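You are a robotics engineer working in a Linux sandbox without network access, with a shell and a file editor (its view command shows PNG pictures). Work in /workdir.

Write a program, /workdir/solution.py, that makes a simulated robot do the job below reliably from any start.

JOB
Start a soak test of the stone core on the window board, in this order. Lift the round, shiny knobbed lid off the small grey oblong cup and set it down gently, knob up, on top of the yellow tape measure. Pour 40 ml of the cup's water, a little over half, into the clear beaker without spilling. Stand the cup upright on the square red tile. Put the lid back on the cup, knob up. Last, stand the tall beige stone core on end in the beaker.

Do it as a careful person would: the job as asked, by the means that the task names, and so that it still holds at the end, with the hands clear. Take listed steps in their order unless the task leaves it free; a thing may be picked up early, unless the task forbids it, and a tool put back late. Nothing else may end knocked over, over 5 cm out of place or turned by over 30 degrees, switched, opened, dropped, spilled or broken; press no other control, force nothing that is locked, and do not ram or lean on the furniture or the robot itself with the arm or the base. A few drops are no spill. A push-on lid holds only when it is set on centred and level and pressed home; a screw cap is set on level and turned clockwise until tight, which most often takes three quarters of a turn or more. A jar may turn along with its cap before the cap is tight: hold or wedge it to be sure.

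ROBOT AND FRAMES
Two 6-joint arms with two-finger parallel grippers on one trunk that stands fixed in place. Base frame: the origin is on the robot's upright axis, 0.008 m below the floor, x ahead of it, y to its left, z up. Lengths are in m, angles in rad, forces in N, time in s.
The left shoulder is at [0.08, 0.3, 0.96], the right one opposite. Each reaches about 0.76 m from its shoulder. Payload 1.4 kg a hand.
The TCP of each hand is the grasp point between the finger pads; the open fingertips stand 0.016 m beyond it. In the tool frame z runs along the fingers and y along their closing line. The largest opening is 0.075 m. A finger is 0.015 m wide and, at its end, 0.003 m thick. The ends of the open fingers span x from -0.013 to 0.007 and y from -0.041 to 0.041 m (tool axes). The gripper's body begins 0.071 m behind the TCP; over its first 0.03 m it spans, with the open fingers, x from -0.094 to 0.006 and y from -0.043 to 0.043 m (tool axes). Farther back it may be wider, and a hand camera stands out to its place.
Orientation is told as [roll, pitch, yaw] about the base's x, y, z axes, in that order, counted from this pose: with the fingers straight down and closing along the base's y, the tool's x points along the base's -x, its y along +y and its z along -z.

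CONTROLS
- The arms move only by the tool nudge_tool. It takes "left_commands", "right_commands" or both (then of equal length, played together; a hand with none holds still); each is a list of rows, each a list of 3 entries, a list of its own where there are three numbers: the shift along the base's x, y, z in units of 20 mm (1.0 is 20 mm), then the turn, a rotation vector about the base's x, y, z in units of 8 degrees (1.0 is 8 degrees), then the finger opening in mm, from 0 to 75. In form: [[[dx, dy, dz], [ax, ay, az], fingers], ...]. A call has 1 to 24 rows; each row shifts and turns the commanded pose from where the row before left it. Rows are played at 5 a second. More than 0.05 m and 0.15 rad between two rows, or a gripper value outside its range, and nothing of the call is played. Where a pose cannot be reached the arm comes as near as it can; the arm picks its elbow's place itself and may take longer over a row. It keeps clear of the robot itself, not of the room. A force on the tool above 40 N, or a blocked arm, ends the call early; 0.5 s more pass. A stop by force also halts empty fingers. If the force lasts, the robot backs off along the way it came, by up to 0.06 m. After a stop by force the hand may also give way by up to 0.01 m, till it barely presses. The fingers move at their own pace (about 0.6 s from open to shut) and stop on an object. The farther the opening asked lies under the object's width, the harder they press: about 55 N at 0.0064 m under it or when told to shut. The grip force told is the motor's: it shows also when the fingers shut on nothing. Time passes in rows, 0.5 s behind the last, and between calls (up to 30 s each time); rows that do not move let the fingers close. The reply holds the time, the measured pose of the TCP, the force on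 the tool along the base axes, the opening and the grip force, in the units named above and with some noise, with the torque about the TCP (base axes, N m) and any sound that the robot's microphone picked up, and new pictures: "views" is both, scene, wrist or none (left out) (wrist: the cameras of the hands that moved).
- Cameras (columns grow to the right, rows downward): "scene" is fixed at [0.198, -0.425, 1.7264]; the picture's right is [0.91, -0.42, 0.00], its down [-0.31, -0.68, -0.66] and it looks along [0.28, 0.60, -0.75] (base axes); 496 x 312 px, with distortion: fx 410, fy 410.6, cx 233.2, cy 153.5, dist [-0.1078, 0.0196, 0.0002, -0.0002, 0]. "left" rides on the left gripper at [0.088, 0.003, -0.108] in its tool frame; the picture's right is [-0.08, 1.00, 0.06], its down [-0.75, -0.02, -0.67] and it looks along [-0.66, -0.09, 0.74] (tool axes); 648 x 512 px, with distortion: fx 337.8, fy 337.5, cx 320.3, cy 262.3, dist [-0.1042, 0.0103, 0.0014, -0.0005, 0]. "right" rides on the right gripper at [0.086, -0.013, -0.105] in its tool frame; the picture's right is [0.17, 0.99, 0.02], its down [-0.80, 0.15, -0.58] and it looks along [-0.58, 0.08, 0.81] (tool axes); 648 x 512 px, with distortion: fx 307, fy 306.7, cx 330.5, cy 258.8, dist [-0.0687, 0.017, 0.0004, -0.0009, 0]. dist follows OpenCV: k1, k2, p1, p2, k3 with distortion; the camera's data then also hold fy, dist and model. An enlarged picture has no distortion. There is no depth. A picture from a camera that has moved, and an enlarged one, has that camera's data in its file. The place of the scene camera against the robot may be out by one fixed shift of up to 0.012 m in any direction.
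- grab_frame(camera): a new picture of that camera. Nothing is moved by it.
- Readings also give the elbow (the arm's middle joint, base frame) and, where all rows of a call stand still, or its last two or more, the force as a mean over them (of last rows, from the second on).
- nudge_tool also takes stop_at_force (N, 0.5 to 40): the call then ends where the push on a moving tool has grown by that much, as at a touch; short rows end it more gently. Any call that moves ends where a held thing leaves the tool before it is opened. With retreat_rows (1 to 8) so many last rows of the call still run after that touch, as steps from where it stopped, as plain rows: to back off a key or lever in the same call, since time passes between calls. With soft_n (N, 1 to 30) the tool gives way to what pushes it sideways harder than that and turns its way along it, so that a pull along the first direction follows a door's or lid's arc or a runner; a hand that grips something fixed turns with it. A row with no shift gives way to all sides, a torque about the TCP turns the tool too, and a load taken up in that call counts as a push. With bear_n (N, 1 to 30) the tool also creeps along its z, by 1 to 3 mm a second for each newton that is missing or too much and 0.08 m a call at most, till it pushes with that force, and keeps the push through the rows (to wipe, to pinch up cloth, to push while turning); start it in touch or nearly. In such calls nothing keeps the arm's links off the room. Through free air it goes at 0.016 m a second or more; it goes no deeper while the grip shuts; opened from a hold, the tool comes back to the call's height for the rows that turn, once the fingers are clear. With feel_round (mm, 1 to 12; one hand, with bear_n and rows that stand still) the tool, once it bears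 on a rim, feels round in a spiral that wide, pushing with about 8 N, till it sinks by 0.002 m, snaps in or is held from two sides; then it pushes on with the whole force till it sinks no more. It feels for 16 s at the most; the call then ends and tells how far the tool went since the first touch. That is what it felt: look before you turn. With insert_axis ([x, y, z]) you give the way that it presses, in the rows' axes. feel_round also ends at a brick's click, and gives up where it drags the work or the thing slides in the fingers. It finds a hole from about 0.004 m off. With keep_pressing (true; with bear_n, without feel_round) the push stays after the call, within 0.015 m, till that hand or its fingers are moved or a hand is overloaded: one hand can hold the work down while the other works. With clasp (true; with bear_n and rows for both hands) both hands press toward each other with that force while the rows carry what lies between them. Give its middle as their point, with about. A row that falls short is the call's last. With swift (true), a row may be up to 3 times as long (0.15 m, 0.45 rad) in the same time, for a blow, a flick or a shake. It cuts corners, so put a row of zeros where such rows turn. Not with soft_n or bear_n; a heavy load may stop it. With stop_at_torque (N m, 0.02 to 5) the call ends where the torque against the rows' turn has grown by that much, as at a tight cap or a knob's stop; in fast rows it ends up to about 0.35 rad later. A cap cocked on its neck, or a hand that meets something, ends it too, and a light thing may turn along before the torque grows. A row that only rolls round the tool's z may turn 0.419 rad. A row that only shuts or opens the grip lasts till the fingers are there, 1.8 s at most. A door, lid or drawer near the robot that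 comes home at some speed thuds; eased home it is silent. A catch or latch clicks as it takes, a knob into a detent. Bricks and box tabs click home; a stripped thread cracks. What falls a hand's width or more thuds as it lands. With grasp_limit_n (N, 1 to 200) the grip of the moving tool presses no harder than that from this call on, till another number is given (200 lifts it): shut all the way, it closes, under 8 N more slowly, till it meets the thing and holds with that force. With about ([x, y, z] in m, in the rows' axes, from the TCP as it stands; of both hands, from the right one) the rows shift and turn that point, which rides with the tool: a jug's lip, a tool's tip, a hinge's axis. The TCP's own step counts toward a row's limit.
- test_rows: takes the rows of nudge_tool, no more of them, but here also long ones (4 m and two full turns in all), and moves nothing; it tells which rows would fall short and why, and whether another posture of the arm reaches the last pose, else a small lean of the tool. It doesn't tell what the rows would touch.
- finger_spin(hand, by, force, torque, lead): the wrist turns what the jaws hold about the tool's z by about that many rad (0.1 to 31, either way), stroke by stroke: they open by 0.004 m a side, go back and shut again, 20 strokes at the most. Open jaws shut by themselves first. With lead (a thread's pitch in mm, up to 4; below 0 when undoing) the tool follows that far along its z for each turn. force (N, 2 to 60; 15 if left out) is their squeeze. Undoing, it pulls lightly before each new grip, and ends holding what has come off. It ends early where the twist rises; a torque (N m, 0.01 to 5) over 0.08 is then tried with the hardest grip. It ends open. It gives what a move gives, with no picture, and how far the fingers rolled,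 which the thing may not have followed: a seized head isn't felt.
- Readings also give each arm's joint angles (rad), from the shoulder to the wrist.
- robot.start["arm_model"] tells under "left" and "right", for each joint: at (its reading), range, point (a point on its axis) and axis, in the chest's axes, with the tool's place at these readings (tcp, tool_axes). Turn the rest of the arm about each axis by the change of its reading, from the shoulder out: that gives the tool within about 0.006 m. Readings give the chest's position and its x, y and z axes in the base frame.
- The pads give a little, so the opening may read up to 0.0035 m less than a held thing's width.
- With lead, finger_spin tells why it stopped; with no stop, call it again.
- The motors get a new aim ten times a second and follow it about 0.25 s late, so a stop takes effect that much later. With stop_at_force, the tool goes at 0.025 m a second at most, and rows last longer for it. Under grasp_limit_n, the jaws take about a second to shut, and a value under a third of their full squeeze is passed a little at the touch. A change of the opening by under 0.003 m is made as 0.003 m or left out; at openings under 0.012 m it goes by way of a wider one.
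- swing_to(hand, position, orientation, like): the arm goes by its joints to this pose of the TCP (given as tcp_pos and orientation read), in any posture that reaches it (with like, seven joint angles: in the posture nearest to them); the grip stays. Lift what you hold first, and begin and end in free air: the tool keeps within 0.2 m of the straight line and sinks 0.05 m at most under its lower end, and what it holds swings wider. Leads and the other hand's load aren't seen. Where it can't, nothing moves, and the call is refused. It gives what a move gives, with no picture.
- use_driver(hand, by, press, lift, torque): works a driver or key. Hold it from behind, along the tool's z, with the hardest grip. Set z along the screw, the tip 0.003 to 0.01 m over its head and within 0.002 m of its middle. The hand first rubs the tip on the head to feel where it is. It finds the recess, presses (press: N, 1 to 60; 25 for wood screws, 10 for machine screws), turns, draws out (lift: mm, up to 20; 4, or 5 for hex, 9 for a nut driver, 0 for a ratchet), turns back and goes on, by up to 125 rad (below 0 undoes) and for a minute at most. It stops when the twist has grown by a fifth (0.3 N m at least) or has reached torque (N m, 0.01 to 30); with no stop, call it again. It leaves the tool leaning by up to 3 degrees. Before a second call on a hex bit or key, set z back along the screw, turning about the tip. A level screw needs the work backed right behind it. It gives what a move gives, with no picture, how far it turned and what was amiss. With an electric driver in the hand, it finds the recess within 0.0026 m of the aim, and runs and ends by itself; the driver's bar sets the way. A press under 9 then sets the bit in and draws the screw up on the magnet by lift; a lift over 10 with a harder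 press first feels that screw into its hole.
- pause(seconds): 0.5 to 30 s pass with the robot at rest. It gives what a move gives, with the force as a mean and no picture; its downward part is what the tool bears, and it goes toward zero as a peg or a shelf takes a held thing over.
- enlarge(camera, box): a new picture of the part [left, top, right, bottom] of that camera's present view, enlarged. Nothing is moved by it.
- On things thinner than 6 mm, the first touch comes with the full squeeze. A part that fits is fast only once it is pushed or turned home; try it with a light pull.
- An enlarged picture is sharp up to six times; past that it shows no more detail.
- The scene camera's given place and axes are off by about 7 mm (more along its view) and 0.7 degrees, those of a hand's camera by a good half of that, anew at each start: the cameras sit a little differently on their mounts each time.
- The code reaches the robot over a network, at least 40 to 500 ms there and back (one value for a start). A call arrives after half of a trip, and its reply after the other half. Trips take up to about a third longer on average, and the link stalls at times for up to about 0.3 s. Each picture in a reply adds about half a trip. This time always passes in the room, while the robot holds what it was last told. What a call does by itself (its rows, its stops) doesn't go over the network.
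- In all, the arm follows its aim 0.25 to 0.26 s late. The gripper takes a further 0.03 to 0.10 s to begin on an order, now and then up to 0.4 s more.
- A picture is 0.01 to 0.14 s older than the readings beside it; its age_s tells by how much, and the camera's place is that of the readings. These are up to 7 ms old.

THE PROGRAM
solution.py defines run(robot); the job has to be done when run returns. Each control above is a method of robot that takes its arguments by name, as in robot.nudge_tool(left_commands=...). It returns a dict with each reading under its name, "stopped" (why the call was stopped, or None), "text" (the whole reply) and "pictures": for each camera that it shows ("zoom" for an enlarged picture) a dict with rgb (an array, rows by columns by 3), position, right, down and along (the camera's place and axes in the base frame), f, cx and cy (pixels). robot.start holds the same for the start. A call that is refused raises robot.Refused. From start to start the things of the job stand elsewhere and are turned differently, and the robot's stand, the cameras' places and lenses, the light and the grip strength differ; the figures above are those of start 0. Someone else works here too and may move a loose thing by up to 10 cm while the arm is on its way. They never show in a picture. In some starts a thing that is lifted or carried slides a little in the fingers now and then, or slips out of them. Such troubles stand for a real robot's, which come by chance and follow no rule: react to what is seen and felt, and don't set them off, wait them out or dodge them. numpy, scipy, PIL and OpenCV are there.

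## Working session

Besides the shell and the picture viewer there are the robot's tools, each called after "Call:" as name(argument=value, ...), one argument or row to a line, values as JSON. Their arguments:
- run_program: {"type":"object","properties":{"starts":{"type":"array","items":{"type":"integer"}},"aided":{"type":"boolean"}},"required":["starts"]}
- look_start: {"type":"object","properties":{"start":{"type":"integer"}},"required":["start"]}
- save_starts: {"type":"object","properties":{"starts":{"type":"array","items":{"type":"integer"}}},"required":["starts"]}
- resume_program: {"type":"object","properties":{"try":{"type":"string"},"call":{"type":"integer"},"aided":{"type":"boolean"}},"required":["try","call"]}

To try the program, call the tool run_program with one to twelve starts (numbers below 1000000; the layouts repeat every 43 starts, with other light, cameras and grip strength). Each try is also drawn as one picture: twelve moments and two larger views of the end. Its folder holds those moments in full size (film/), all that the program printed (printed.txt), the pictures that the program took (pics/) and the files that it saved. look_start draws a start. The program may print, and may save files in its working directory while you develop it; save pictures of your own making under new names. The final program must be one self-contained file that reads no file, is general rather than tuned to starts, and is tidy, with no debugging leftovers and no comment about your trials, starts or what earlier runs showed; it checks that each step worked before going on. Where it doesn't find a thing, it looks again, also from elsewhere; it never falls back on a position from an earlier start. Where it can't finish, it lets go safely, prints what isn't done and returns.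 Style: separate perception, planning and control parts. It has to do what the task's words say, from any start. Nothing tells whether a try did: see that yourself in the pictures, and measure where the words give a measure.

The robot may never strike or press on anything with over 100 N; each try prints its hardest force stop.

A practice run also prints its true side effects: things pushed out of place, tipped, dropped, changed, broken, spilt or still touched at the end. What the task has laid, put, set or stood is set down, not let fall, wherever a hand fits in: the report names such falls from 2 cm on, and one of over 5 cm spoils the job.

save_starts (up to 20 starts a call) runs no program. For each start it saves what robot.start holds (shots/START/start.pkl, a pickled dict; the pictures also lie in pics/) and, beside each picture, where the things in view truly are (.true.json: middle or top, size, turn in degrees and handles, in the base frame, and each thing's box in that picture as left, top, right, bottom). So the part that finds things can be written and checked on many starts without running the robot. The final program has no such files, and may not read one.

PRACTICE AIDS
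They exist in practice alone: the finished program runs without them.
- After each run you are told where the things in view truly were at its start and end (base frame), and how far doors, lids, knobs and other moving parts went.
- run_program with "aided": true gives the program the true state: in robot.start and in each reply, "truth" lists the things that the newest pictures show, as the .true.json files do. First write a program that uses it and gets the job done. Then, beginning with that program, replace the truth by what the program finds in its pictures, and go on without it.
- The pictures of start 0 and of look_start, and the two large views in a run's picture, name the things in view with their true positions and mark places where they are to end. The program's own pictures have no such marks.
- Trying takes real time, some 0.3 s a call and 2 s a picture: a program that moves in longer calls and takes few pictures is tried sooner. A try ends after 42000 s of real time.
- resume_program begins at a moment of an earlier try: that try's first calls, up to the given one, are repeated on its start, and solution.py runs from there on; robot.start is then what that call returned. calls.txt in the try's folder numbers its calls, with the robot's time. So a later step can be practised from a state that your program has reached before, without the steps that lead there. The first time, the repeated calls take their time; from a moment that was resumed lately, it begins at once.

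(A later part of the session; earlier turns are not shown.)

View /workdir/runs/010_start2/film.png

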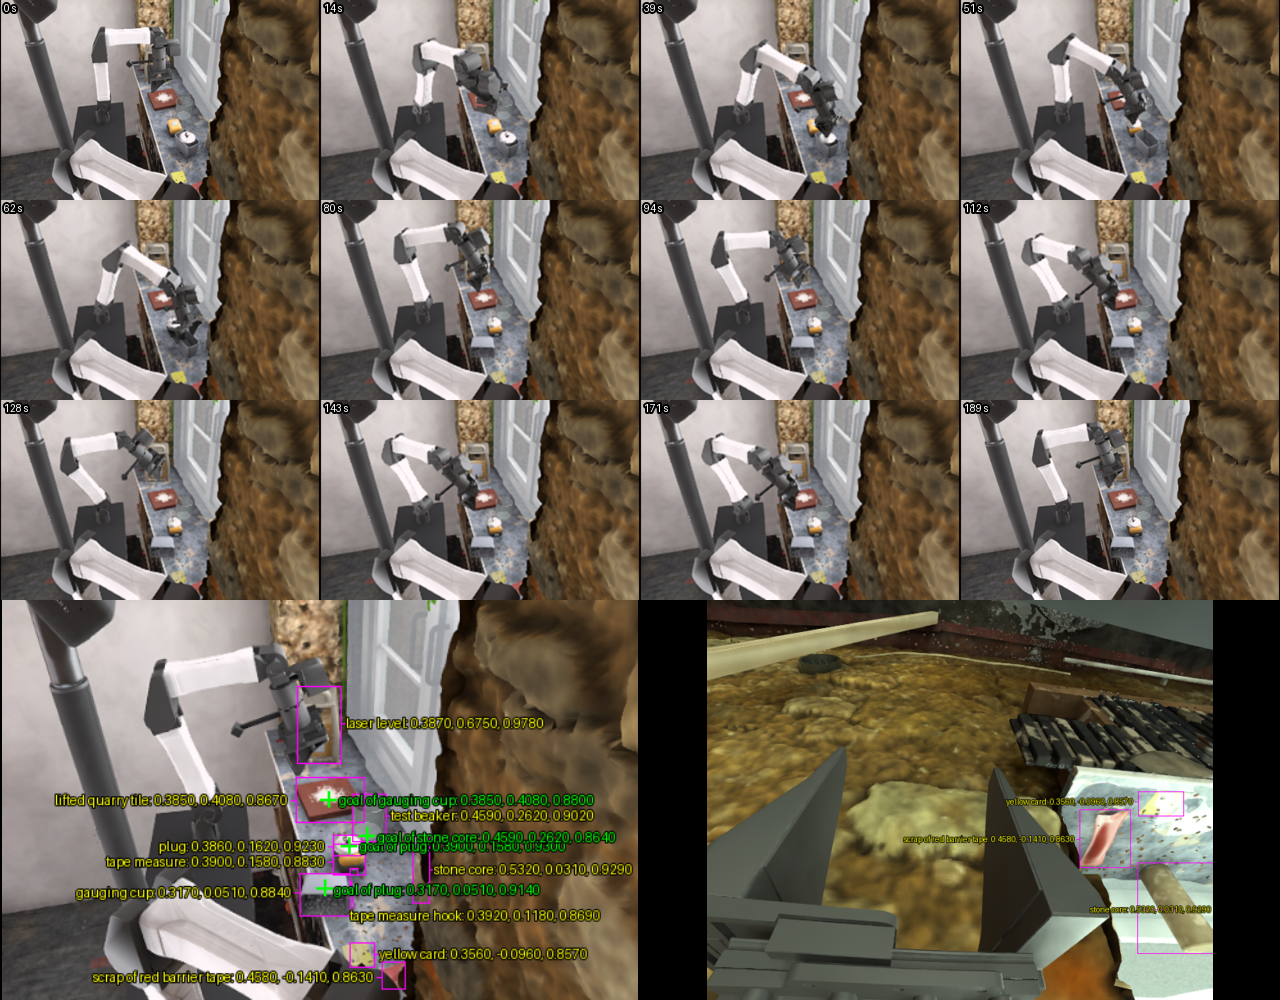

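```bash
cd /workdir && head -120 runs/010_start2/trace.txt | cut -c1-210
```

```text
[1 2s]    mv l 6 at [ 300  299 1080] err [-1.6  0.9 -0.3] [-0.1  0.4  0.2] open 74.9
[3 4s]    mv l 6 at [ 339  180 1069] err [-0.6  0.5 -1.2] [-0.   0.2 -0.1] open 74.9
[5 7s]    mv l 12 at [ 390  260 1170] err [0.3 1.9 0.1] [ 0.1 -0.2  0. ] open 74.9
[7 9s]    mv l 7 at [ 300  200 1070] err [ 1.9 -1.   1. ] [-0.3 -0.3  0.2] open 74.9
[9 11s]    mv l 9 at [ 250  129 1140] err [ 0.8 -0.9 -0.4] [0.1 0.1 0. ] open 74.9
[11 14s]    mv l 10 at [ 369   90 1079] err [-0.4 -0.5  0.3] [-0.1  0.2 -0.3] open 74.9
[13 16s]    mv l 8 at [ 300  279 1070] err [ 2. -0.  0.] [0.1 0.2 0. ] open 74.9
[15 21s]    mv l 13 at [ 379   40 1079] err [-1.6 -0.  -0.1] [ 0.2  0.  -0. ] open 74.9
[16 21s] == move left lid to tape measure pitch 30 cost 3.0
[16 21s] >> left take lid cpu 10
[17 34s]    mv l 12 at [ 391   55 1022] err [-0.2  0.7 -1.5] [ 0.1  0.3 -0.2] open 41.0
[18 34s]    look +lid 100/81 [ 0.3 -0.2  0.2] +cup 78/89 [ 0.1 -0.3 -0.3] +core 70/78 [ 0.2  0.3 -0.1]
[18 34s]      vs truth lid [ 5 -3  0] cup [ 5 -3  0] core [ 5 -3  0]
[19 36s]    mv l 8 at [418  32 962] err [ 0.1 -0.3 -0. ] [0.1 0.2 0.2] open 41.0
[20 36s]    look +lid 93/83 [ 0.2 -0.5  0.1] +cup 64/91 [-0.3  0.1  0.1] +core 43/86 [-0.  -0.1  0.1]
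[20 36s]      vs truth lid [ 5 -4  0] cup [ 4 -3  0] core [ 5 -4  0]
[21 39s]    mv l 1 at [418  32 962] err [ 0.3  0.1 -2.5] [0.4 0.2 0.4] open 19.9
[22 41s]    mv l 5 at [418  32 987] err [ 0.8  0.8 -5.8] [0.5 0.4 0.4] open 19.9
[23 41s]    look H:lid 92/75 [-0.7 -0.2 -0.1][ 0.6  0.8 -0.3] +cup 66/90 [0.  0.4 0.5] +core 64/86 [ 0.3  0.2 -0.1]
[23 41s]      vs truth cup [ 4 -3  1] core [ 5 -3  0] lid [ 5 -4  0] tilt 1.1/0
[23 41s] >> left put cpu 11
[23 41s] >> left inspect tape measure cpu 11
[24 43s]    mv l 8 at [375 162 998] err [ 1.6  0.4 -1.5] [0.4 0.5 0.2] open 19.9
[25 43s]    look H:lid 92/79 [-0.5 -0.1  0.4][-0.1 -1.5  0.6] +cup 93/86 [ 0.8 -1.3 -0.4] +tape 96/69 [-0.4  0.3  0.1] .core 26/9 [-0.3 -0.2  0. ] +beak 100/83 [-0.5 -0.   0.3]
[25 43s]      vs truth cup [ 5 -4  0] tape [ 4 -3  0] beak [ 5 -3  0] lid [ 6 -4  0] tilt 0.6/0
[26 45s]    mv l 4 at [388 156 962] err [-1.8 -0.5 -0.7] [ 0.3  0.5 -0.1] open 19.9
[27 46s]    mv l 4 at [388 156 945] err [-1.7 -0.3 -0.2] [ 0.3  0.5 -0. ] open 19.9
[28 46s]    look H:lid 93/80 [ 1.7  0.  -1.1][-0.1 -2.4  0.3] +cup 100/93 [-0.  -0.  -0.5] +tape 50/69 [-3.2  1.1 -0.2] +beak 100/85 [0.2 0.1 0.2]
[28 46s]      vs truth cup [ 5 -4  0] tape [ 1 -1  0] beak [ 5 -2  0] lid [ 4 -3  0] tilt 1.9/1
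[29 48s]    mv l 5 at [388 156 936] err [-1.4 -1.7  2.3] [-0.2 -0.  -0.1] open 19.9
[29 48s] >> left let_go cpu 11
[30 50s]    mv l 3 at [388 156 936] err [-1.3 -1.7  2.4] [-0.2 -0.1 -0.1] open 19.9
[31 51s]    mv l 1 at [388 156 936] err [-0.8 -1.7  0.5] [-0.1  0.2  0. ] open 40.6
[32 53s]    mv l 8 at [359 166 999] err [ 0.8 -0.1 -0.4] [-0.3  0.4 -0.1] open 40.6
[32 53s] >> left inspect lid cpu 11
[33 53s]    look +lid 100/83 [ 0.4 -0.4 -0.4] +cup 98/89 [-0.1  0.1 -0.5] +tape 51/79 [-0.   0.3  0.5] +core 52/88 [-0.2 -0.6  0.1] +beak 100/80 [-0.2 -0.2  0.4] .tile 23/90 [ 1.1  0.5 -0. ]
[33 53s]      vs truth lid [ 5 -4  0] cup [ 5 -4  0] tape [ 1 -1  1] core [ 5 -4  1] beak [ 5 -3  0]
[33 53s] == move left cup to tile pitch 30 cost 3.6
[33 53s] >> left measure_water cpu 13
[34 57s]    mv l 5 at [ 393  175 1051] err [0.9 0.3 0. ] [-0.1  0.  -0.1] open 40.6
[35 57s]    look +lid 100/84 [-0.5  0.1 -0.2] +cup 100/95 [-0.   0.6 -0.4] +tape 43/83 [ 2.5  0.9 -0. ] +core 88/93 [-0.  -0.2 -0.1] +beak 82/76 [ 0.1  0.1 -0. ]
[35 57s]      vs truth lid [ 4 -4  0] cup [ 5 -3  0] tape [3 0 0] core [ 5 -4  0] beak [ 5 -3  0]
[36 57s] == water 72.9
[36 57s] >> left take cup cpu 14
[37 59s]    mv l 6 at [397  81 981] err [ 0.   1.3 -0.8] [0.1 0.2 0. ] open 74.9
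[38 59s]    look +lid 64/77 [-0.4  0.5 -0. ] +cup 100/92 [ 0.1 -0.3 -0.5] +core 57/97 [-0.2  0.2  0. ]
[38 59s]      vs truth lid [ 4 -3  0] cup [ 5 -4  0] core [ 5 -4  0]
[39 62s]    mv l 8 at [412  49 921] err [ 0.1 -0.7  0.5] [-0.1  0.3  0. ] open 74.9
[40 62s]    look +lid 41/72 [ 0.  -0.2 -0.2] +cup 100/91 [-0.   0.1 -0.3] +core 64/95 [-0.1  0.1  0.1]
[40 62s]      vs truth lid [ 4 -3  0] cup [ 5 -4  0] core [ 5 -4  0]
[41 64s]    mv l 1 at [412  49 921] err [-0.1 -0.7 -2.2] [0.2 0.1 0.3] open 58.9
[42 65s]    mv l 5 at [412  49 946] err [-1.9  2.2 -6.8] [0.8 1.2 0.5] open 58.9
[43 65s]    look H:cup 94/81 [-0.6  0.3  0.2][-0.5  0.2 -0.8] .lid 29/89 [0.1 0.5 0. ] +core 72/95 [-0.1  0.6  0.4]
[43 65s]      vs truth core [ 5 -3  1] cup [ 5 -3  0] tilt 1.4/1
[43 65s] == dry pour [ 45.   80.  -40.1] 2.183026564839475
[43 65s] >> left inspect beaker cpu 15
[44 68s] !! TRUE MOVE plug [0.385, 0.157, 0.923] [0.386, 0.162, 0.923] 0
[44 68s] !! STOPPED stopped in row 7 (left hand): the held thing left the tool; the commanded pose is now the measured one ['time_s: 68.0', 'stopped in row 7 (left hand): the held thing left the tool; the comma
[44 68s] !! TROUBLE in inspect the left arm stopped: stopped in row 7 (left hand): the held thing left the tool; the commanded pose is now the measured one
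[44 68s] >> left back_off cpu 15
[45 69s]    mv l 3 at [ 375  104 1035] err [0.1 0.1 0. ] [-0.   0.  -0.4] open 19.1
[45 69s] == dry pour [ 45.   80.  -40.1] 2.183026564839475
[45 69s] >> left inspect beaker cpu 15
[46 71s]    mv l 6 at [ 365  189 1035] err [ 1.2 -0.2  0. ] [ 0.  -0.   0.2] open 0.0
[47 71s] !! TROUBLE in inspect the cup slipped out of the fingers
[47 71s] >> left back_off cpu 15
[48 72s]    mv l 1 at [ 365  189 1035] err [ 0.5 -0.  -0.3] [0.  0.  0.2] open 74.9
[49 74s]    mv l 8 at [ 332  201 1096] err [ 0.6  2.4 -0.6] [ 0.1 -0.1  0.5] open 74.9
[50 74s]    look +lid 100/75 [1.1 5.3 0.3] +tape 53/83 [-2.   0.4  0.1] +core 83/95 [ 0.8 -1.3 -0.1] +beak 100/84 [ 0.7 -0.2 -0.4] .tile 25/98 [ 1.1  0.4 -0. ]
[50 74s]      vs truth lid [ 4 -3  0] tape [ 1 -1  0] core [ 5 -4  0] beak [ 6 -3 -1]
[51 74s]    look +lid 100/76 [ 0.1 -0.1  0.2] +tape 54/83 [ 1.1 -0.1  0.2] +core 83/96 [ 0.1  0.  -0.1] +beak 100/84 [ 0.   0.  -0.4] .tile 25/98 [1.1 0.4 0. ]
[51 74s]      vs truth lid [ 4 -3  0] tape [ 2 -1  0] core [ 5 -4  0] beak [ 6 -3 -1]
[52 74s]    look +lid 100/75 [ 0.2 -0.1  0. ] +tape 54/86 [-0.3  0.1  0.2] +core 83/96 [-0.   0.  -0.2] +beak 100/85 [ 0.   0.  -0.5] .tile 25/98 [1.1 0.4 0. ]
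[52 74s]      vs truth lid [ 4 -3  0] tape [ 2 -1  0] core [ 5 -4  0] beak [ 6 -3 -1]
[53 74s]    look +lid 100/76 [-0.  0.  0.] +tape 55/87 [-0.3  0.   0.2] +core 83/95 [ 0.   0.  -0.2] +beak 100/85 [-0.3 -0.  -0.2] .tile 25/98 [1.1 0.4 0. ]
[53 74s]      vs truth lid [ 4 -3  0] tape [ 2 -1  0] core [ 5 -4  0] beak [ 5 -3 -1]
[54 74s]    look +lid 100/75 [ 0.  0. -0.] +tape 55/85 [ 0.5 -0.1  0.2] +core 83/95 [-0.   0.  -0.2] +beak 100/83 [-0.  -0.  -0.2] .tile 25/98 [ 1.1  0.4 -0. ]
[54 74s]      vs truth lid [ 4 -3  0] tape [ 2 -1  0] core [ 5 -4  0] beak [ 5 -3 -1]
[55 83s]    mv l 4 at [ 318  217 1041] err [ 1.9 -0.1  0.9] [ 0.  -0.1  0.3] open 74.9
[56 83s]    look +lid 100/86 [-0.1 -0.  -0. ] +tape 52/83 [-1.5  0.6  0. ] +core 59/95 [-0.5  0.2  0.1] +beak 91/81 [-0.2  0.1 -0. ] +tile 47/95 [0.8 0.1 0. ]
[56 83s]      vs truth lid [ 4 -3  0] tape [ 1 -1  0] core [ 5 -4  1] beak [ 5 -3  0] tile [ 5 -2  0]
[57 83s]    look +lid 100/84 [-0.1  0.   0.1] +tape 52/82 [ 1.5 -0.2  0.3] +core 59/94 [ 0.1 -0.1  0. ] +beak 91/78 [-0.  0.  0.] +tile 47/94 [0. 0. 0.]
[57 83s]      vs truth lid [ 4 -3  0] tape [ 2 -1  1] core [ 5 -4  0] beak [ 5 -3  0] tile [ 5 -2  0]
[58 88s]    mv l 5 at [ 315  224 1041] err [ 0.1 -0.6 -1. ] [ 0.2  0.1 -0.1] open 74.9
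[59 88s]    look +lid 100/86 [0.8 0.1 0. ] +tape 55/77 [-1.1 -0.6  0.2] +core 80/97 [ 0.3  0.4 -0.1] +beak 100/85 [ 0.5  0.1 -0.2] +tile 100/97 [-0.6  0.2  0.4]
[59 88s]      vs truth lid [ 5 -3  0] tape [ 1 -1  0] core [ 5 -4  0] beak [ 6 -3 -1] tile [ 5 -2  0]
[60 91s]    mv l 4 at [ 316  222 1052] err [-1.3  1.2 -0.3] [-0.2  0.4  0.1] open 74.9
[61 91s]    look +lid 100/84 [ 0.4 -0.2 -0.3] +tape 51/79 [-0.8  0.   0. ] +core 100/96 [-0.1 -0.1  0.1] +beak 100/87 [-0.4 -0.   0.2] +tile 62/97 [0.2 0.1 0.2]
[61 91s]      vs truth lid [ 5 -3  0] tape [ 0 -1  0] core [ 5 -4  0] beak [ 5 -3  0] tile [ 5 -2  0]
[62 94s]    mv l 6 at [ 319  327 1023] err [ 1.2 -0.5  2. ] [-0.2 -0.1 -0.1] open 74.9
[63 94s]    look +lid 83/76 [-0.6 -0.3 -0.2] +tape 37/72 [1.  1.2 0.1] +beak 90/84 [ 0.  -0.1  0. ] +tile 100/98 [-0.3 -0.4  0.5]
[63 94s]      vs truth lid [ 5 -3  0] tape [1 0 0] beak [ 5 -3  0] tile [ 5 -3  0]
[64 97s]    mv l 5 at [ 328  355 1052] err [-1.2 -0.4 -1.2] [ 0.  -0.  -0.1] open 74.9
[65 97s]    look .lid 24/88 [-0. -0. -0.] .tape 21/51 [ 1.2  0.4 -0. ] +beak 100/87 [ 0.  -0.1  0. ] +tile 65/99 [-0.2 -0.2  0.8]
[65 97s]      vs truth beak [ 5 -3  0] tile [ 5 -3  0]
[65 97s] >> left back_off cpu 30
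[66 99s]    mv l 1 at [ 328  355 1052] err [-1.2 -0.5 -1.3] [ 0.   0.  -0.1] open 74.9
[67 101s]    mv l 8 at [ 285  337 1104] err [ 0.4 -0.1 -0.2] [-0.2 -0.1 -0.1] open 74.9
[68 104s]    mv l 8 at [ 311  145 1069] err [ 0.5 -3.1 -3.3] [ 0.1 -0.   0.1] open 74.9
[69 104s]    look +lid 100/86 [ 0.6  0.6 -0.3] +tape 52/92 [-1.7 -2.8  0.1] +core 90/94 [ 0.1  0.  -0.1] +beak 100/85 [-0.2  0.2  0.2] +tile 31/97 [ 0.9  0.7 -0. ]
[69 104s]      vs truth lid [ 5 -3  0] tape [-1 -3  0] core [ 5 -4  0] beak [ 5 -3  0] tile [ 5 -2  0]
[70 106s]    mv l 4 at [ 299  178 1020] err [-0.7  1.8 -1.2] [ 0.1  0.3 -0.2] open 74.9
[71 106s]    look +lid 100/89 [ 0.5 -0.2 -0.3] +tape 52/84 [-1.1  1.4  0.4] +core 74/98 [ 0.3 -0.1 -0.1] +beak 95/86 [0.3 0.1 0.2] +tile 49/94 [-0.3 -0.   0. ]
[71 106s]      vs truth lid [ 6 -3  0] tape [-2 -2  1] core [ 6 -4  0] beak [ 5 -2  0] tile [ 5 -2  0]
[72 106s]    look +lid 100/90 [ 0.1 -0.  -0.4] +tape 52/88 [-0.1  0.   0.2] +core 74/97 [ 0.  -0.  -0.1] +beak 95/82 [0.2 0.  0.1] +tile 49/95 [ 0.4  0.2 -0.2]
[72 106s]      vs truth lid [ 6 -3  0] tape [-2 -2  0] core [ 6 -4  0] beak [ 6 -2  0] tile [ 5 -2 -1]
[73 106s]    look +lid 100/89 [ 0.   0.  -0.4] +tape 52/85 [ 0.3 -0.   0.2] +core 74/97 [-0.1  0.  -0.1] +beak 95/83 [-0.2 -0.   0.1] +tile 49/95 [-0.4 -0.2  0. ]
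[73 106s]      vs truth lid [ 6 -3  0] tape [-1 -2  0] core [ 6 -4  0] beak [ 5 -2  0] tile [ 5 -2  0]
[74 106s]    look +lid 100/89 [ 0.2 -0.  -0.6] +tape 52/85 [-0.3 -0.   0.3] +core 74/97 [-0.1  0.  -0.1] +beak 95/84 [-0.1 -0.   0.1] +tile 49/95 [ 0.4  0.2 -0.2]
[74 106s]      vs truth lid [ 6 -3 -1] tape [-2 -2  1] core [ 6 -4  0] beak [ 5 -2  0] tile [ 5 -2 -1]
[75 106s]    look +lid 100/89 [-0.3  0.1 -0.4] +tape 52/85 [-0.2  0.1  0.3] +core 74/97 [ 0.   0.  -0.1] +beak 95/84 [0.1 0.  0.1] +tile 49/95 [-0.4 -0.2  0. ]
[75 106s]      vs truth lid [ 6 -3  0] tape [-2 -2  1] core [ 6 -4  0] beak [ 5 -2  0] tile [ 5 -2  0]
[76 106s]    look +lid 100/89 [ 0.   0.  -0.4] +tape 52/83 [ 0.1 -0.   0.2] +core 74/97 [ 0.   0.  -0.1] +beak 95/84 [-0.1 -0.   0.1] +tile 49/95 [0. 0. 0.]
[76 106s]      vs truth lid [ 6 -3  0] tape [-2 -2  1] core [ 6 -4  0] beak [ 5 -2  0] tile [ 5 -2  0]
[77 117s]    mv l 5 at [297 222 987] err [-0.4 -2.  -1. ] [-0.2  0.   0.1] open 74.9
[78 117s]    look +lid 68/93 [-0.6  0.1 -0.1] +tape 52/82 [-0.1  0.6  0.4] +core 50/94 [-0.2  0.2 -0. ] +beak 100/87 [-0.6 -0.   0.3] +tile 98/98 [0.  0.1 0. ]
[78 117s]      vs truth lid [ 5 -3  0] tape [-2 -1  1] core [ 5 -4  0] beak [ 5 -2  0] tile [ 5 -2  0]
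[79 120s]    mv l 5 at [ 327  223 1001] err [-0.8  0.2 -1.2] [ 0.2  0.3 -0.1] open 74.9
[80 120s]    look +lid 100/84 [ 1.6 -0.5 -0.7] +tape 51/60 [ 0.9 -0.1 -0.2] +core 100/98 [ 1.1 -0.7 -0.7] +beak 100/87 [ 0.2 -0.2  0.4] +tile 59/91 [-0.2 -0.2  0. ]
[80 120s]      vs truth lid [ 7 -3 -1] tape [-1 -1  0] core [ 7 -4  0] beak [ 5 -3  0] tile [ 5 -2  0]
```

```bash
cd /workdir && cat >> dev/util.py <<'E'
def rec(n,s):
    f=open(f'/workdir/runs/{n:03d}_start{s}/rec.pkl','rb')
    while True:
        try: yield pickle.load(f)
        except EOFError: return
def calls(n,s,lo=0,hi=10**6):
    i=-1
    for name,k,r in rec(n,s):
        if name!='joints': i+=1
        if i>hi: return
        if i>=lo: yield i,name,k,r
E
cat > tmp/r1.py <<'E'
import sys; sys.path.insert(0,'/workdir/dev')
from util import *
np.set_printoptions(precision=1,suppress=True,linewidth=200)
n,s,lo,hi=map(int,sys.argv[1:5])
for i,name,k,r in calls(n,s,lo,hi):
    if name=='joints': continue
    print(i,name,{a:b for a,b in k.items() if 'commands' not in a})
    for a in k:
        if 'commands' in a and len(sys.argv)>5:
            for row in k[a]: print('    ',np.array(row[0])*20,np.array(row[1])*8,row[2])
    print('   ',' | '.join(l for l in r['text'].split('\n') if not l.startswith(('right','chest','left_el','left_jo')))[:600])
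    for t in r.get('truth') or []:
        if t['name'] in ('gauging cup','plug','stone core','test beaker'): print('      ',t['name'],t['centre'],t.get('tilt'),t.get('yaw'))
E
python3 tmp/r1.py 10 2 41 45 v; cat runs/010_start2/calls.txt | sed -n 40,47p | cut -c1-200
```

```text
41 nudge_tool {'grasp_limit_n': 25}
     [0. 0. 0.] [0. 0. 0.] 0.0
    time_s: 63.8 | left_tcp_pos: [0.4109, 0.0503, 0.9183] | left_orientation: [0.002, -0.508, -1.171] | left_wrist_force: [-3.3, 2.7, -0.2] | left_mean force: [-2.23, 2.15, 0.52] | left_moment: [-0.03, 0.07, -0.05] | left_opening: 0.0589 | left_grasp_force: 20.6 | left joints allow a turn about the tool's z of: [1.396, -2.618]
       plug [0.385, 0.157, 0.923] 0 -45.0
       gauging cup [0.417, 0.033, 0.894] 0 -65.0
       test beaker [0.459, 0.262, 0.902] 0 -169.0
       stone core [0.532, 0.031, 0.929] 0 -116.0
42 nudge_tool {}
     [ 3.3 -2.2 13.1] [-0.7 -1.1 -0. ] 0.0
     [0.2 0.2 8.8] [-0.2 -0.2  0. ] 0.0
     [0.1 0.4 8.4] [-0. -0.  0.] 0.0
     [0.1 0.2 5. ] [-0. -0.  0.] 0.0
     [0.  0.1 1.7] [-0. -0.  0.] 0.0
    time_s: 65.4 | left_tcp_pos: [0.4095, 0.0536, 0.9391] | left_orientation: [-0.012, -0.492, -1.16] | left_wrist_force: [-0.9, 1.7, -4.7] | left_moment: [-0.04, -0.09, -0.01] | left_opening: 0.0589 | left_grasp_force: 20.8 | left joints allow a turn about the tool's z of: [1.396, -2.618]
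       plug [0.385, 0.157, 0.923] 0 -45.0
       gauging cup [0.414, 0.035, 0.914] 1 -65.0
       test beaker [0.459, 0.262, 0.902] 0 -169.0
       stone core [0.532, 0.031, 0.929] 0 -116.0
43 grab_frame {'camera': 'left'}
    taken
       plug [0.385, 0.157, 0.923] 0 -45.0
       gauging cup [0.414, 0.035, 0.914] 1 -65.0
       test beaker [0.459, 0.262, 0.902] 0 -169.0
       stone core [0.532, 0.031, 0.929] 0 -116.0
44 nudge_tool {}
     [-5.4  3.4  3.4] [0.4 0.5 1.6] 0.0
     [-7.1  5.3 11.5] [0.2 0.2 3.1] 0.0
     [-5.9  4.9 25. ] [-0.5 -0.8  4.7] 0.0
     [-9.2  7.  19.9] [0.  0.  4.7] 0.0
     [-9.2  7.1 19.8] [0.  0.  4.7] 0.0
     [-3.4 20.5  4.5] [0.6 0.7 5.4] 0.0
     [ 2.3 21.8  0.3] [-0.1 -0.4  4.8] 0.0
     [-0.8 22.8 -0.3] [ 0.1 -0.   4.9] 0.0
     [-2.4 22.7 -0.3] [ 0.1 -0.   5. ] 0.0
     [-3.9 19.  -0.4] [0.2 0.1 4.3] 0.0
     [-3.3 11.4 -0.4] [0.1 0.2 2.6] 0.0
     [-0.9 -0.6 -0.1] [-0.3  0.1 -1.3] 0.0
    time_s: 68.0 | left_tcp_pos: [0.3755, 0.1093, 1.0346] | left_orientation: [0.018, -0.51, -0.717] | left_wrist_force: [1.0, -0.6, -0.7] | left_moment: [-0.03, -0.05, -0.08] | left_opening: 0.0433 | left_grasp_force: 0.1 | left joints allow a turn about the tool's z of: [1.92, -2.269] | stopped in row 7 (left hand): the held thing left the tool; the commanded pose is now the measured one
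       plug [0.386, 0.162, 0.923] 0 -51.0
       gauging cup [0.317, 0.051, 0.884] 85 -11.0
       test beaker [0.459, 0.262, 0.902] 0 -169.0
       stone core [0.532, 0.031, 0.929] 0 -116.0
45 nudge_tool {}
     [-1.6  1.7  0.8] [-0.2  0.  -0.2] 0.0
     [0. 0. 0.] [0. 0. 0.] 0.0
     [0. 0. 0.] [0. 0. 0.] 0.0
    time_s: 69.2 | left_tcp_pos: [0.3756, 0.1094, 1.0346] | left_orientation: [0.017, -0.51, -0.723] | left_wrist_force: [1.8, -1.3, 0.5] | left_mean force: [0.36, -1.07, 0.11] | left_moment: [-0.01, 0.0, -0.01] | left_opening: 0.0191 | left_grasp_force: 0.0 | left joints allow a turn about the tool's z of: [1.92, -2.269]
       plug [0.386, 0.162, 0.923] 0 -51.0
       gauging cup [0.317, 0.051, 0.884] 85 -11.0
       test beaker [0.459, 0.262, 0.902] 0 -169.0
       stone core [0.532, 0.031, 0.929] 0 -116.0
40 61.9 s grab_frame
41 63.8 s nudge_tool
42 65.4 s nudge_tool
43 65.7 s grab_frame
44 68.0 s nudge_tool
45 69.2 s nudge_tool
46 71.0 s nudge_tool
47 71.1 s grab_frame
```

```bash
cd /workdir && for s in 27; do grep -n "take core" runs/010_start$s/trace.txt | head -1; awk '/take core/{f=1} f' runs/010_start$s/trace.txt | head -50 | cut -c1-200; done
```

```text
121:[82 120s] >> left take core cpu 18
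[82 120s] >> left take core cpu 18
[83 125s]    mv l 17 at [ 453 -105 1033] err [-0.2  0.3  2.9] [-0.1  0.1 -0.1] open 74.6
[84 125s]      align False [0. 0. 0.] [0. 0. 0.]
[84 125s]    look +core 60/90 [ 0.6  1.3 -0.6]
[84 125s]      vs truth core [-7  1 -1]
[85 128s]    mv l 8 at [ 493 -150  997] err [ 1.1 -0.2  3.6] [-0.3 -0.2  0.2] open 74.6
[86 128s]      align False [0. 0. 0.] [0. 0. 0.]
[86 128s]    look +core 61/83 [ 0.3 -1.1 -0.9]
[86 128s]      vs truth core [-6  0 -1]
[87 129s]    mv l 1 at [ 493 -151  996] err [1.  0.2 0.2] [-0.   0.1  0.3] open 74.6
[88 130s]    mv l 1 at [ 493 -151  996] err [ 0.5 -0.3  0.3] [-0.   0.1  0.1] open 55.2
[89 132s]    mv l 5 at [ 493 -151 1021] err [ -6.5   8.3 -26.9] [3.6 3.7 0.4] open 55.2
[90 132s]      align False [0. 0. 0.] [0. 0. 0.]
[90 132s]    look H:core 59/94 [-4.8  1.1  7.1][-0.3 -3.8  0.4]
[90 132s]      vs truth core [-7  2 -4] tilt 1.2/1
[90 132s] >> left put cpu 19
[90 132s] >> left inspect beaker cpu 19
[91 134s] !! STOPPED stopped in row 6 (left hand): the held thing left the tool; the commanded pose is now the measured one ['time_s: 134.1', 'stopped in row 6 (left hand): the held thing left the too
[91 134s] !! TROUBLE in inspect the left arm stopped: stopped in row 6 (left hand): the held thing left the tool; the commanded pose is now the measured one
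[91 134s] !! TROUBLE in put the left arm stopped: stopped in row 6 (left hand): the held thing left the tool; the commanded pose is now the measured one
[91 134s] >> left back_off cpu 19
[92 135s]    mv l 1 at [ 433  -88 1108] err [ 0.2 -1.4  4.4] [-0.6 -0.6 -0.1] open 75.0
[93 138s]    mv l 8 at [ 394  -41 1141] err [ 1.4 -1.1 -1.4] [-0.3  0.   0.2] open 75.0
[94 139s]    mv l 5 at [ 362  -13 1062] err [ 0.4  0.3 -1.5] [-0.  -0.   0.1] open 75.0
[95 139s]    look
[95 139s]      vs truth core [-7 -1  0]
[95 139s] == move left core to beaker pitch 60 cost 0.6
[95 139s] >> left take core cpu 19
[96 141s]    mv l 5 at [ 407  -75 1032] err [-0.4  1.6  1.4] [-0.1  0.2  0. ] open 75.0
[97 141s]      align False [0. 0. 0.] [0. 0. 0.]
[97 141s]    look +core 61/93 [-0.4  0.  -0.6]
[97 141s]      vs truth core [-7 -1 -1]
[98 144s]    mv l 8 at [ 453 -114  997] err [-0.3  0.6  1. ] [-0.2  0.1  0.2] open 75.0
[99 144s]      align False [0. 0. 0.] [0. 0. 0.]
[99 144s]    look +core 62/96 [ 0.3 -0.1 -0.3]
[99 144s]      vs truth core [-7 -1  0]
[100 146s]    mv l 1 at [ 453 -114  997] err [0.8 0.3 2.1] [-0.1 -0.4 -0.1] open 55.5
[101 147s]    mv l 5 at [ 453 -114 1022] err [ -8.3  11.  -23.5] [3.9 3.5 0. ] open 55.5
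[102 147s]      align False [0. 0. 0.] [0. 0. 0.]
[102 147s]    look H:core 62/97 [-2.7 -0.7  4.7][-0.4 -2.5 -0.6]
[102 147s]      vs truth core [-7  1 -3] tilt 3.0/3
[102 147s] >> left put cpu 20
[102 147s] >> left inspect beaker cpu 20
[103 150s] !! STOPPED stopped in row 8 (left hand): the held thing left the tool; the commanded pose is now the measured one ['time_s: 150.1', 'stopped in row 8 (left hand): the held thing left the to
[103 150s] !! TROUBLE in inspect the left arm stopped: stopped in row 8 (left hand): the held thing left the tool; the commanded pose is now the measured one
[103 150s] !! TROUBLE in put the left arm stopped: stopped in row 8 (left hand): the held thing left the tool; the commanded pose is now the measured one
[103 150s] >> left back_off cpu 20
[104 151s]    mv l 1 at [ 380  -36 1122] err [ 0.7 -1.   4.2] [-0.5 -0.6 -0.1] open 75.0
[105 154s]    mv l 8 at [ 335    6 1155] err [ 1.1 -0.9 -0.6] [-0.1 -0.1 -0.2] open 75.0
[106 155s]    mv l 5 at [ 318   28 1064] err [ 0.2 -0.7 -0.9] [-0.1 -0.  -0.2] open 75.0
```

```bash
cd /workdir && python3 tmp/r1.py 10 27 88 91 | cut -c1-420; python3 tmp/r1.py 10 27 100 103 | cut -c1-420;  awk '/take core/{f++} f>=3' runs/010_start27/trace.txt | head -24 | cut -c1-200; awk '/take core/{f++} f>=1' runs/010_start7/trace.txt | head -32 | cut -c1-200
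```

```text
88 nudge_tool {'grasp_limit_n': 60}
    time_s: 130.3 | left_tcp_pos: [0.4993, -0.1566, 1.01] | left_orientation: [0.0, -1.084, -0.879] | left_wrist_force: [-3.9, 5.1, 0.4] | left_mean force: [-4.23, 4.52, -0.03] | left_moment: [-0.09, -0.15, -0.03] | left_opening: 0.0552 | left_grasp_force: 51.9 | left joints allow a turn about the tool's z of: [1.92, -2.094]
       plug [0.453, 0.396, 0.978] 0 -161.0
       gauging cup [0.456, 0.396, 0.927] 0 180.0
       test beaker [0.501, 0.128, 0.915] 0 175.0
       stone core [0.5, -0.151, 0.943] 0 136.0
89 nudge_tool {}
    time_s: 131.9 | left_tcp_pos: [0.4938, -0.1488, 1.0119] | left_orientation: [-0.012, -1.009, -0.866] | left_wrist_force: [-5.8, 7.0, -6.5] | left_moment: [-0.12, -0.16, -0.03] | left_opening: 0.0552 | left_grasp_force: 51.7 | left joints allow a turn about the tool's z of: [1.92, -2.094]
       plug [0.453, 0.396, 0.978] 0 -161.0
       gauging cup [0.456, 0.396, 0.927] 0 180.0
       test beaker [0.501, 0.128, 0.915] 0 175.0
       stone core [0.493, -0.144, 0.943] 1 137.0
90 grab_frame {'camera': 'left'}
    taken
       plug [0.453, 0.396, 0.978] 0 -161.0
       gauging cup [0.456, 0.396, 0.927] 0 180.0
       test beaker [0.501, 0.128, 0.915] 0 175.0
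       stone core [0.493, -0.144, 0.943] 1 137.0
91 nudge_tool {}
    time_s: 134.1 | left_tcp_pos: [0.4422, -0.0902, 1.1254] | left_orientation: [0.011, -1.124, -0.894] | left_wrist_force: [-1.7, 0.1, -2.5] | left_moment: [-0.03, -0.14, 0.06] | left_opening: 0.0 | left_grasp_force: 40.3 | left joints allow a turn about the tool's z of: [1.92, -2.094] | stopped in row 6 (left hand): the held thing left the tool; the commanded pose is now the measured one
       plug [0.453, 0.396, 0.978] 0 -161.0
       gauging cup [0.456, 0.396, 0.927] 0 180.0
       test beaker [0.501, 0.128, 0.915] 0 175.0
       stone core [0.461, -0.113, 0.942] 0 138.0
100 nudge_tool {'grasp_limit_n': 60}
    time_s: 145.6 | left_tcp_pos: [0.4628, -0.1168, 1.0124] | left_orientation: [-0.004, -1.086, -0.697] | left_wrist_force: [-4.1, 4.4, 0.1] | left_mean force: [-4.05, 3.82, -0.14] | left_moment: [-0.04, -0.11, 0.08] | left_opening: 0.0555 | left_grasp_force: 51.7 | left joints allow a turn about the tool's z of: [2.094, -1.92]
       plug [0.453, 0.396, 0.978] 0 -161.0
       gauging cup [0.456, 0.396, 0.927] 0 180.0
       test beaker [0.501, 0.128, 0.915] 0 175.0
       stone core [0.461, -0.113, 0.943] 0 138.0
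101 nudge_tool {}
    time_s: 147.2 | left_tcp_pos: [0.4551, -0.1073, 1.0156] | left_orientation: [0.012, -1.002, -0.71] | left_wrist_force: [-6.5, 5.8, -7.6] | left_moment: [-0.13, -0.15, 0.03] | left_opening: 0.0555 | left_grasp_force: 52.3 | left joints allow a turn about the tool's z of: [2.094, -1.92]
       plug [0.453, 0.396, 0.978] 0 -161.0
       gauging cup [0.456, 0.396, 0.927] 0 180.0
       test beaker [0.501, 0.128, 0.915] 0 175.0
       stone core [0.45, -0.102, 0.944] 3 138.0
102 grab_frame {'camera': 'left'}
    taken
       plug [0.453, 0.396, 0.978] 0 -161.0
       gauging cup [0.456, 0.396, 0.927] 0 180.0
       test beaker [0.501, 0.128, 0.915] 0 175.0
       stone core [0.45, -0.102, 0.944] 3 138.0
103 nudge_tool {}
    time_s: 150.1 | left_tcp_pos: [0.3899, -0.0366, 1.1389] | left_orientation: [-0.01, -1.122, -0.763] | left_wrist_force: [-0.4, 0.2, 0.1] | left_moment: [0.04, -0.02, 0.03] | left_opening: 0.0 | left_grasp_force: 40.5 | left joints allow a turn about the tool's z of: [2.094, -2.094] | stopped in row 8 (left hand): the held thing left the tool; the commanded pose is now the measured one
       plug [0.453, 0.396, 0.978] 0 -161.0
       gauging cup [0.456, 0.396, 0.927] 0 180.0
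       test beaker [0.501, 0.128, 0.915] 0 175.0
       stone core [0.389, -0.035, 0.945] 7 135.0
[107 155s] >> left take core cpu 20
[108 157s]    mv l 5 at [ 346    2 1032] err [-0.2  0.2 -0.1] [ 0.1 -0.1 -0.2] open 75.0
[109 157s]      align True [-0.7  0.2 -1.4] [ 0.2  0.2 -0.1]
[109 157s]    look +core 62/92 [-0.4  1.1 -0.2]
[109 157s]      vs truth core [-9  0  0]
[110 160s]    mv l 8 at [385 -42 998] err [-1.   2.  -1.1] [0.1 0.2 0.2] open 75.0
[111 160s]    look +core 64/89 [ 0.6 -1.5 -0.6]
[111 160s]      vs truth core [-8 -1 -1]
[112 161s]    mv l 1 at [386 -44 996] err [ 0.7 -0.3  0.8] [0.  0.1 0. ] open 75.0
[113 162s]    mv l 1 at [386 -44 996] err [ 0.7 -0.6  0.8] [ 0.   0.1 -0.1] open 55.4
[114 164s]    mv l 5 at [ 386  -44 1021] err [ -6.2   7.8 -25.8] [3.5 3.4 0.2] open 55.4
[115 164s]      align True [ 0.1 -1.1  1.5] [-0.3 -0.1 -0.1]
[115 164s]    look H:core 59/79 [-4.5  1.3  7.2][-0.3 -3.8  0.5]
[115 164s]      vs truth core [-8  1 -3] tilt 1.0/0
[115 164s] >> left put cpu 20
[115 164s] >> left inspect beaker cpu 20
[116 170s]    mv l 23 at [ 428  259 1023] err [-13.9   3.5 -22.2] [0.7 5.7 0.4] open 54.7
[117 170s]      align True [0.6 0.5 0.4] [-0.  -0.1  0.2]
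[117 170s]    look H:core 59/98 [ 0.8 -0.8  5.4][-0.2 -1.9 -0.7] .lid 21/74 [2.5 0.6 0.1] .cup 20/65 [-1.6 -0.9 -0.1] +beak 73/83 [ 0.2 -0.2 -0.2]
[117 170s]      vs truth beak [-7 -2 -1] core [-9 -3 -2] tilt 1.3/1
[118 173s] !! TRUE MOVE test beaker [0.501, 0.128, 0.915] [0.521, 0.097, 0.915] 0
[118 173s]    mv l 13 at [ 494  125 1114] err [-17.    7.1 -32.9] [ 2.6  7.1 -0. ] open 54.7
[119 174s]    mv l 3 at [ 494  125 1109] err [-17.1   7.1 -27.8] [ 2.5  7.  -0. ] open 54.7
[120 174s]      align False [0. 0. 0.] [0. 0. 0.]
[85 120s] >> left take core cpu 18
[86 125s]    mv l 15 at [ 506    4 1023] err [1.4 1.2 0.7] [ 0.4 -0.   0.2] open 74.5
[87 125s]      align False [0. 0. 0.] [0. 0. 0.]
[87 125s]    look +core 65/98 [-2.5  0.6 -0.7]
[87 125s]      vs truth core [ 4  0 -1]
[88 127s]    mv l 8 at [556 -25 990] err [-0.5  0.9  0.4] [0.4 0.1 0.2] open 74.5
[89 127s]      align False [0. 0. 0.] [0. 0. 0.]
[89 127s]    look +core 65/97 [ 0.4  0.6 -0.5]
[89 127s]      vs truth core [4 1 0]
[90 129s]    mv l 1 at [556 -25 990] err [-0.4  0.7  0.6] [ 0.3  0.  -0.3] open 55.0
[91 130s]    mv l 5 at [ 556  -25 1015] err [-12.5   9.4 -25.8] [ 3.3  5.2 -0.4] open 55.0
[92 130s]      align False [0. 0. 0.] [0. 0. 0.]
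[92 130s]    look H:core 62/98 [-5.3  0.3  8.2][ 0.1 -4.4 -0. ]
[92 130s]      vs truth core [ 3  2 -3] tilt 1.6/1
[92 130s] >> left put cpu 19
[92 130s] >> left inspect beaker cpu 19
[93 135s] !! TRUE MOVE tape measure [0.394, 0.071, 0.889] [0.379, 0.086, 0.889] 0
[93 135s]    mv l 20 at [ 340  212 1010] err [-14.4   6.8 -20.6] [1.6 5.9 0.2] open 54.8
[94 135s]      align True [ 1.  -0.5  2.3] [-0.1 -0.4 -0.1]
[94 135s]    look H:core 62/98 [-1.8 -0.6  2.9][ 0.3 -1.7 -0.1] +tape 92/57 [-12.4  13.6  -0.9] +beak 100/86 [-0.8  0.8 -0.2]
[94 135s]      vs truth tape [-2  7  1] beak [ 5  1 -1] core [ 2  1 -3] tilt 1.0/1
[95 139s] !! TRUE MOVE test beaker [0.52, 0.246, 0.908] [0.536, 0.244, 0.908] 0
[95 139s]    mv l 13 at [ 524  246 1104] err [-28.4   4.9 -37.3] [1.3 9.8 0.6] open 54.8
[96 140s]    mv l 3 at [ 524  246 1099] err [-28.4   4.7 -32.4] [1.4 9.8 0.6] open 54.8
[97 140s]      align False [0. 0. 0.] [0. 0. 0.]
[97 140s]    look H:core 61/98 [ 1.2 -0.2 -1.3][ 0.   0.8 -0. ]
[97 140s]      vs truth core [5 0 0] tilt 10.8/11
[97 140s] !! TROUBLE in put something holds up the left hand
[97 140s] >> left back_off cpu 20
[98 142s]    mv l 3 at [ 524  246 1101] err [-28.2   4.8 -33.9] [1.4 9.9 0.7] open 54.8
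[98 142s] >> left put cpu 20
[98 142s] >> left inspect beaker cpu 20
```

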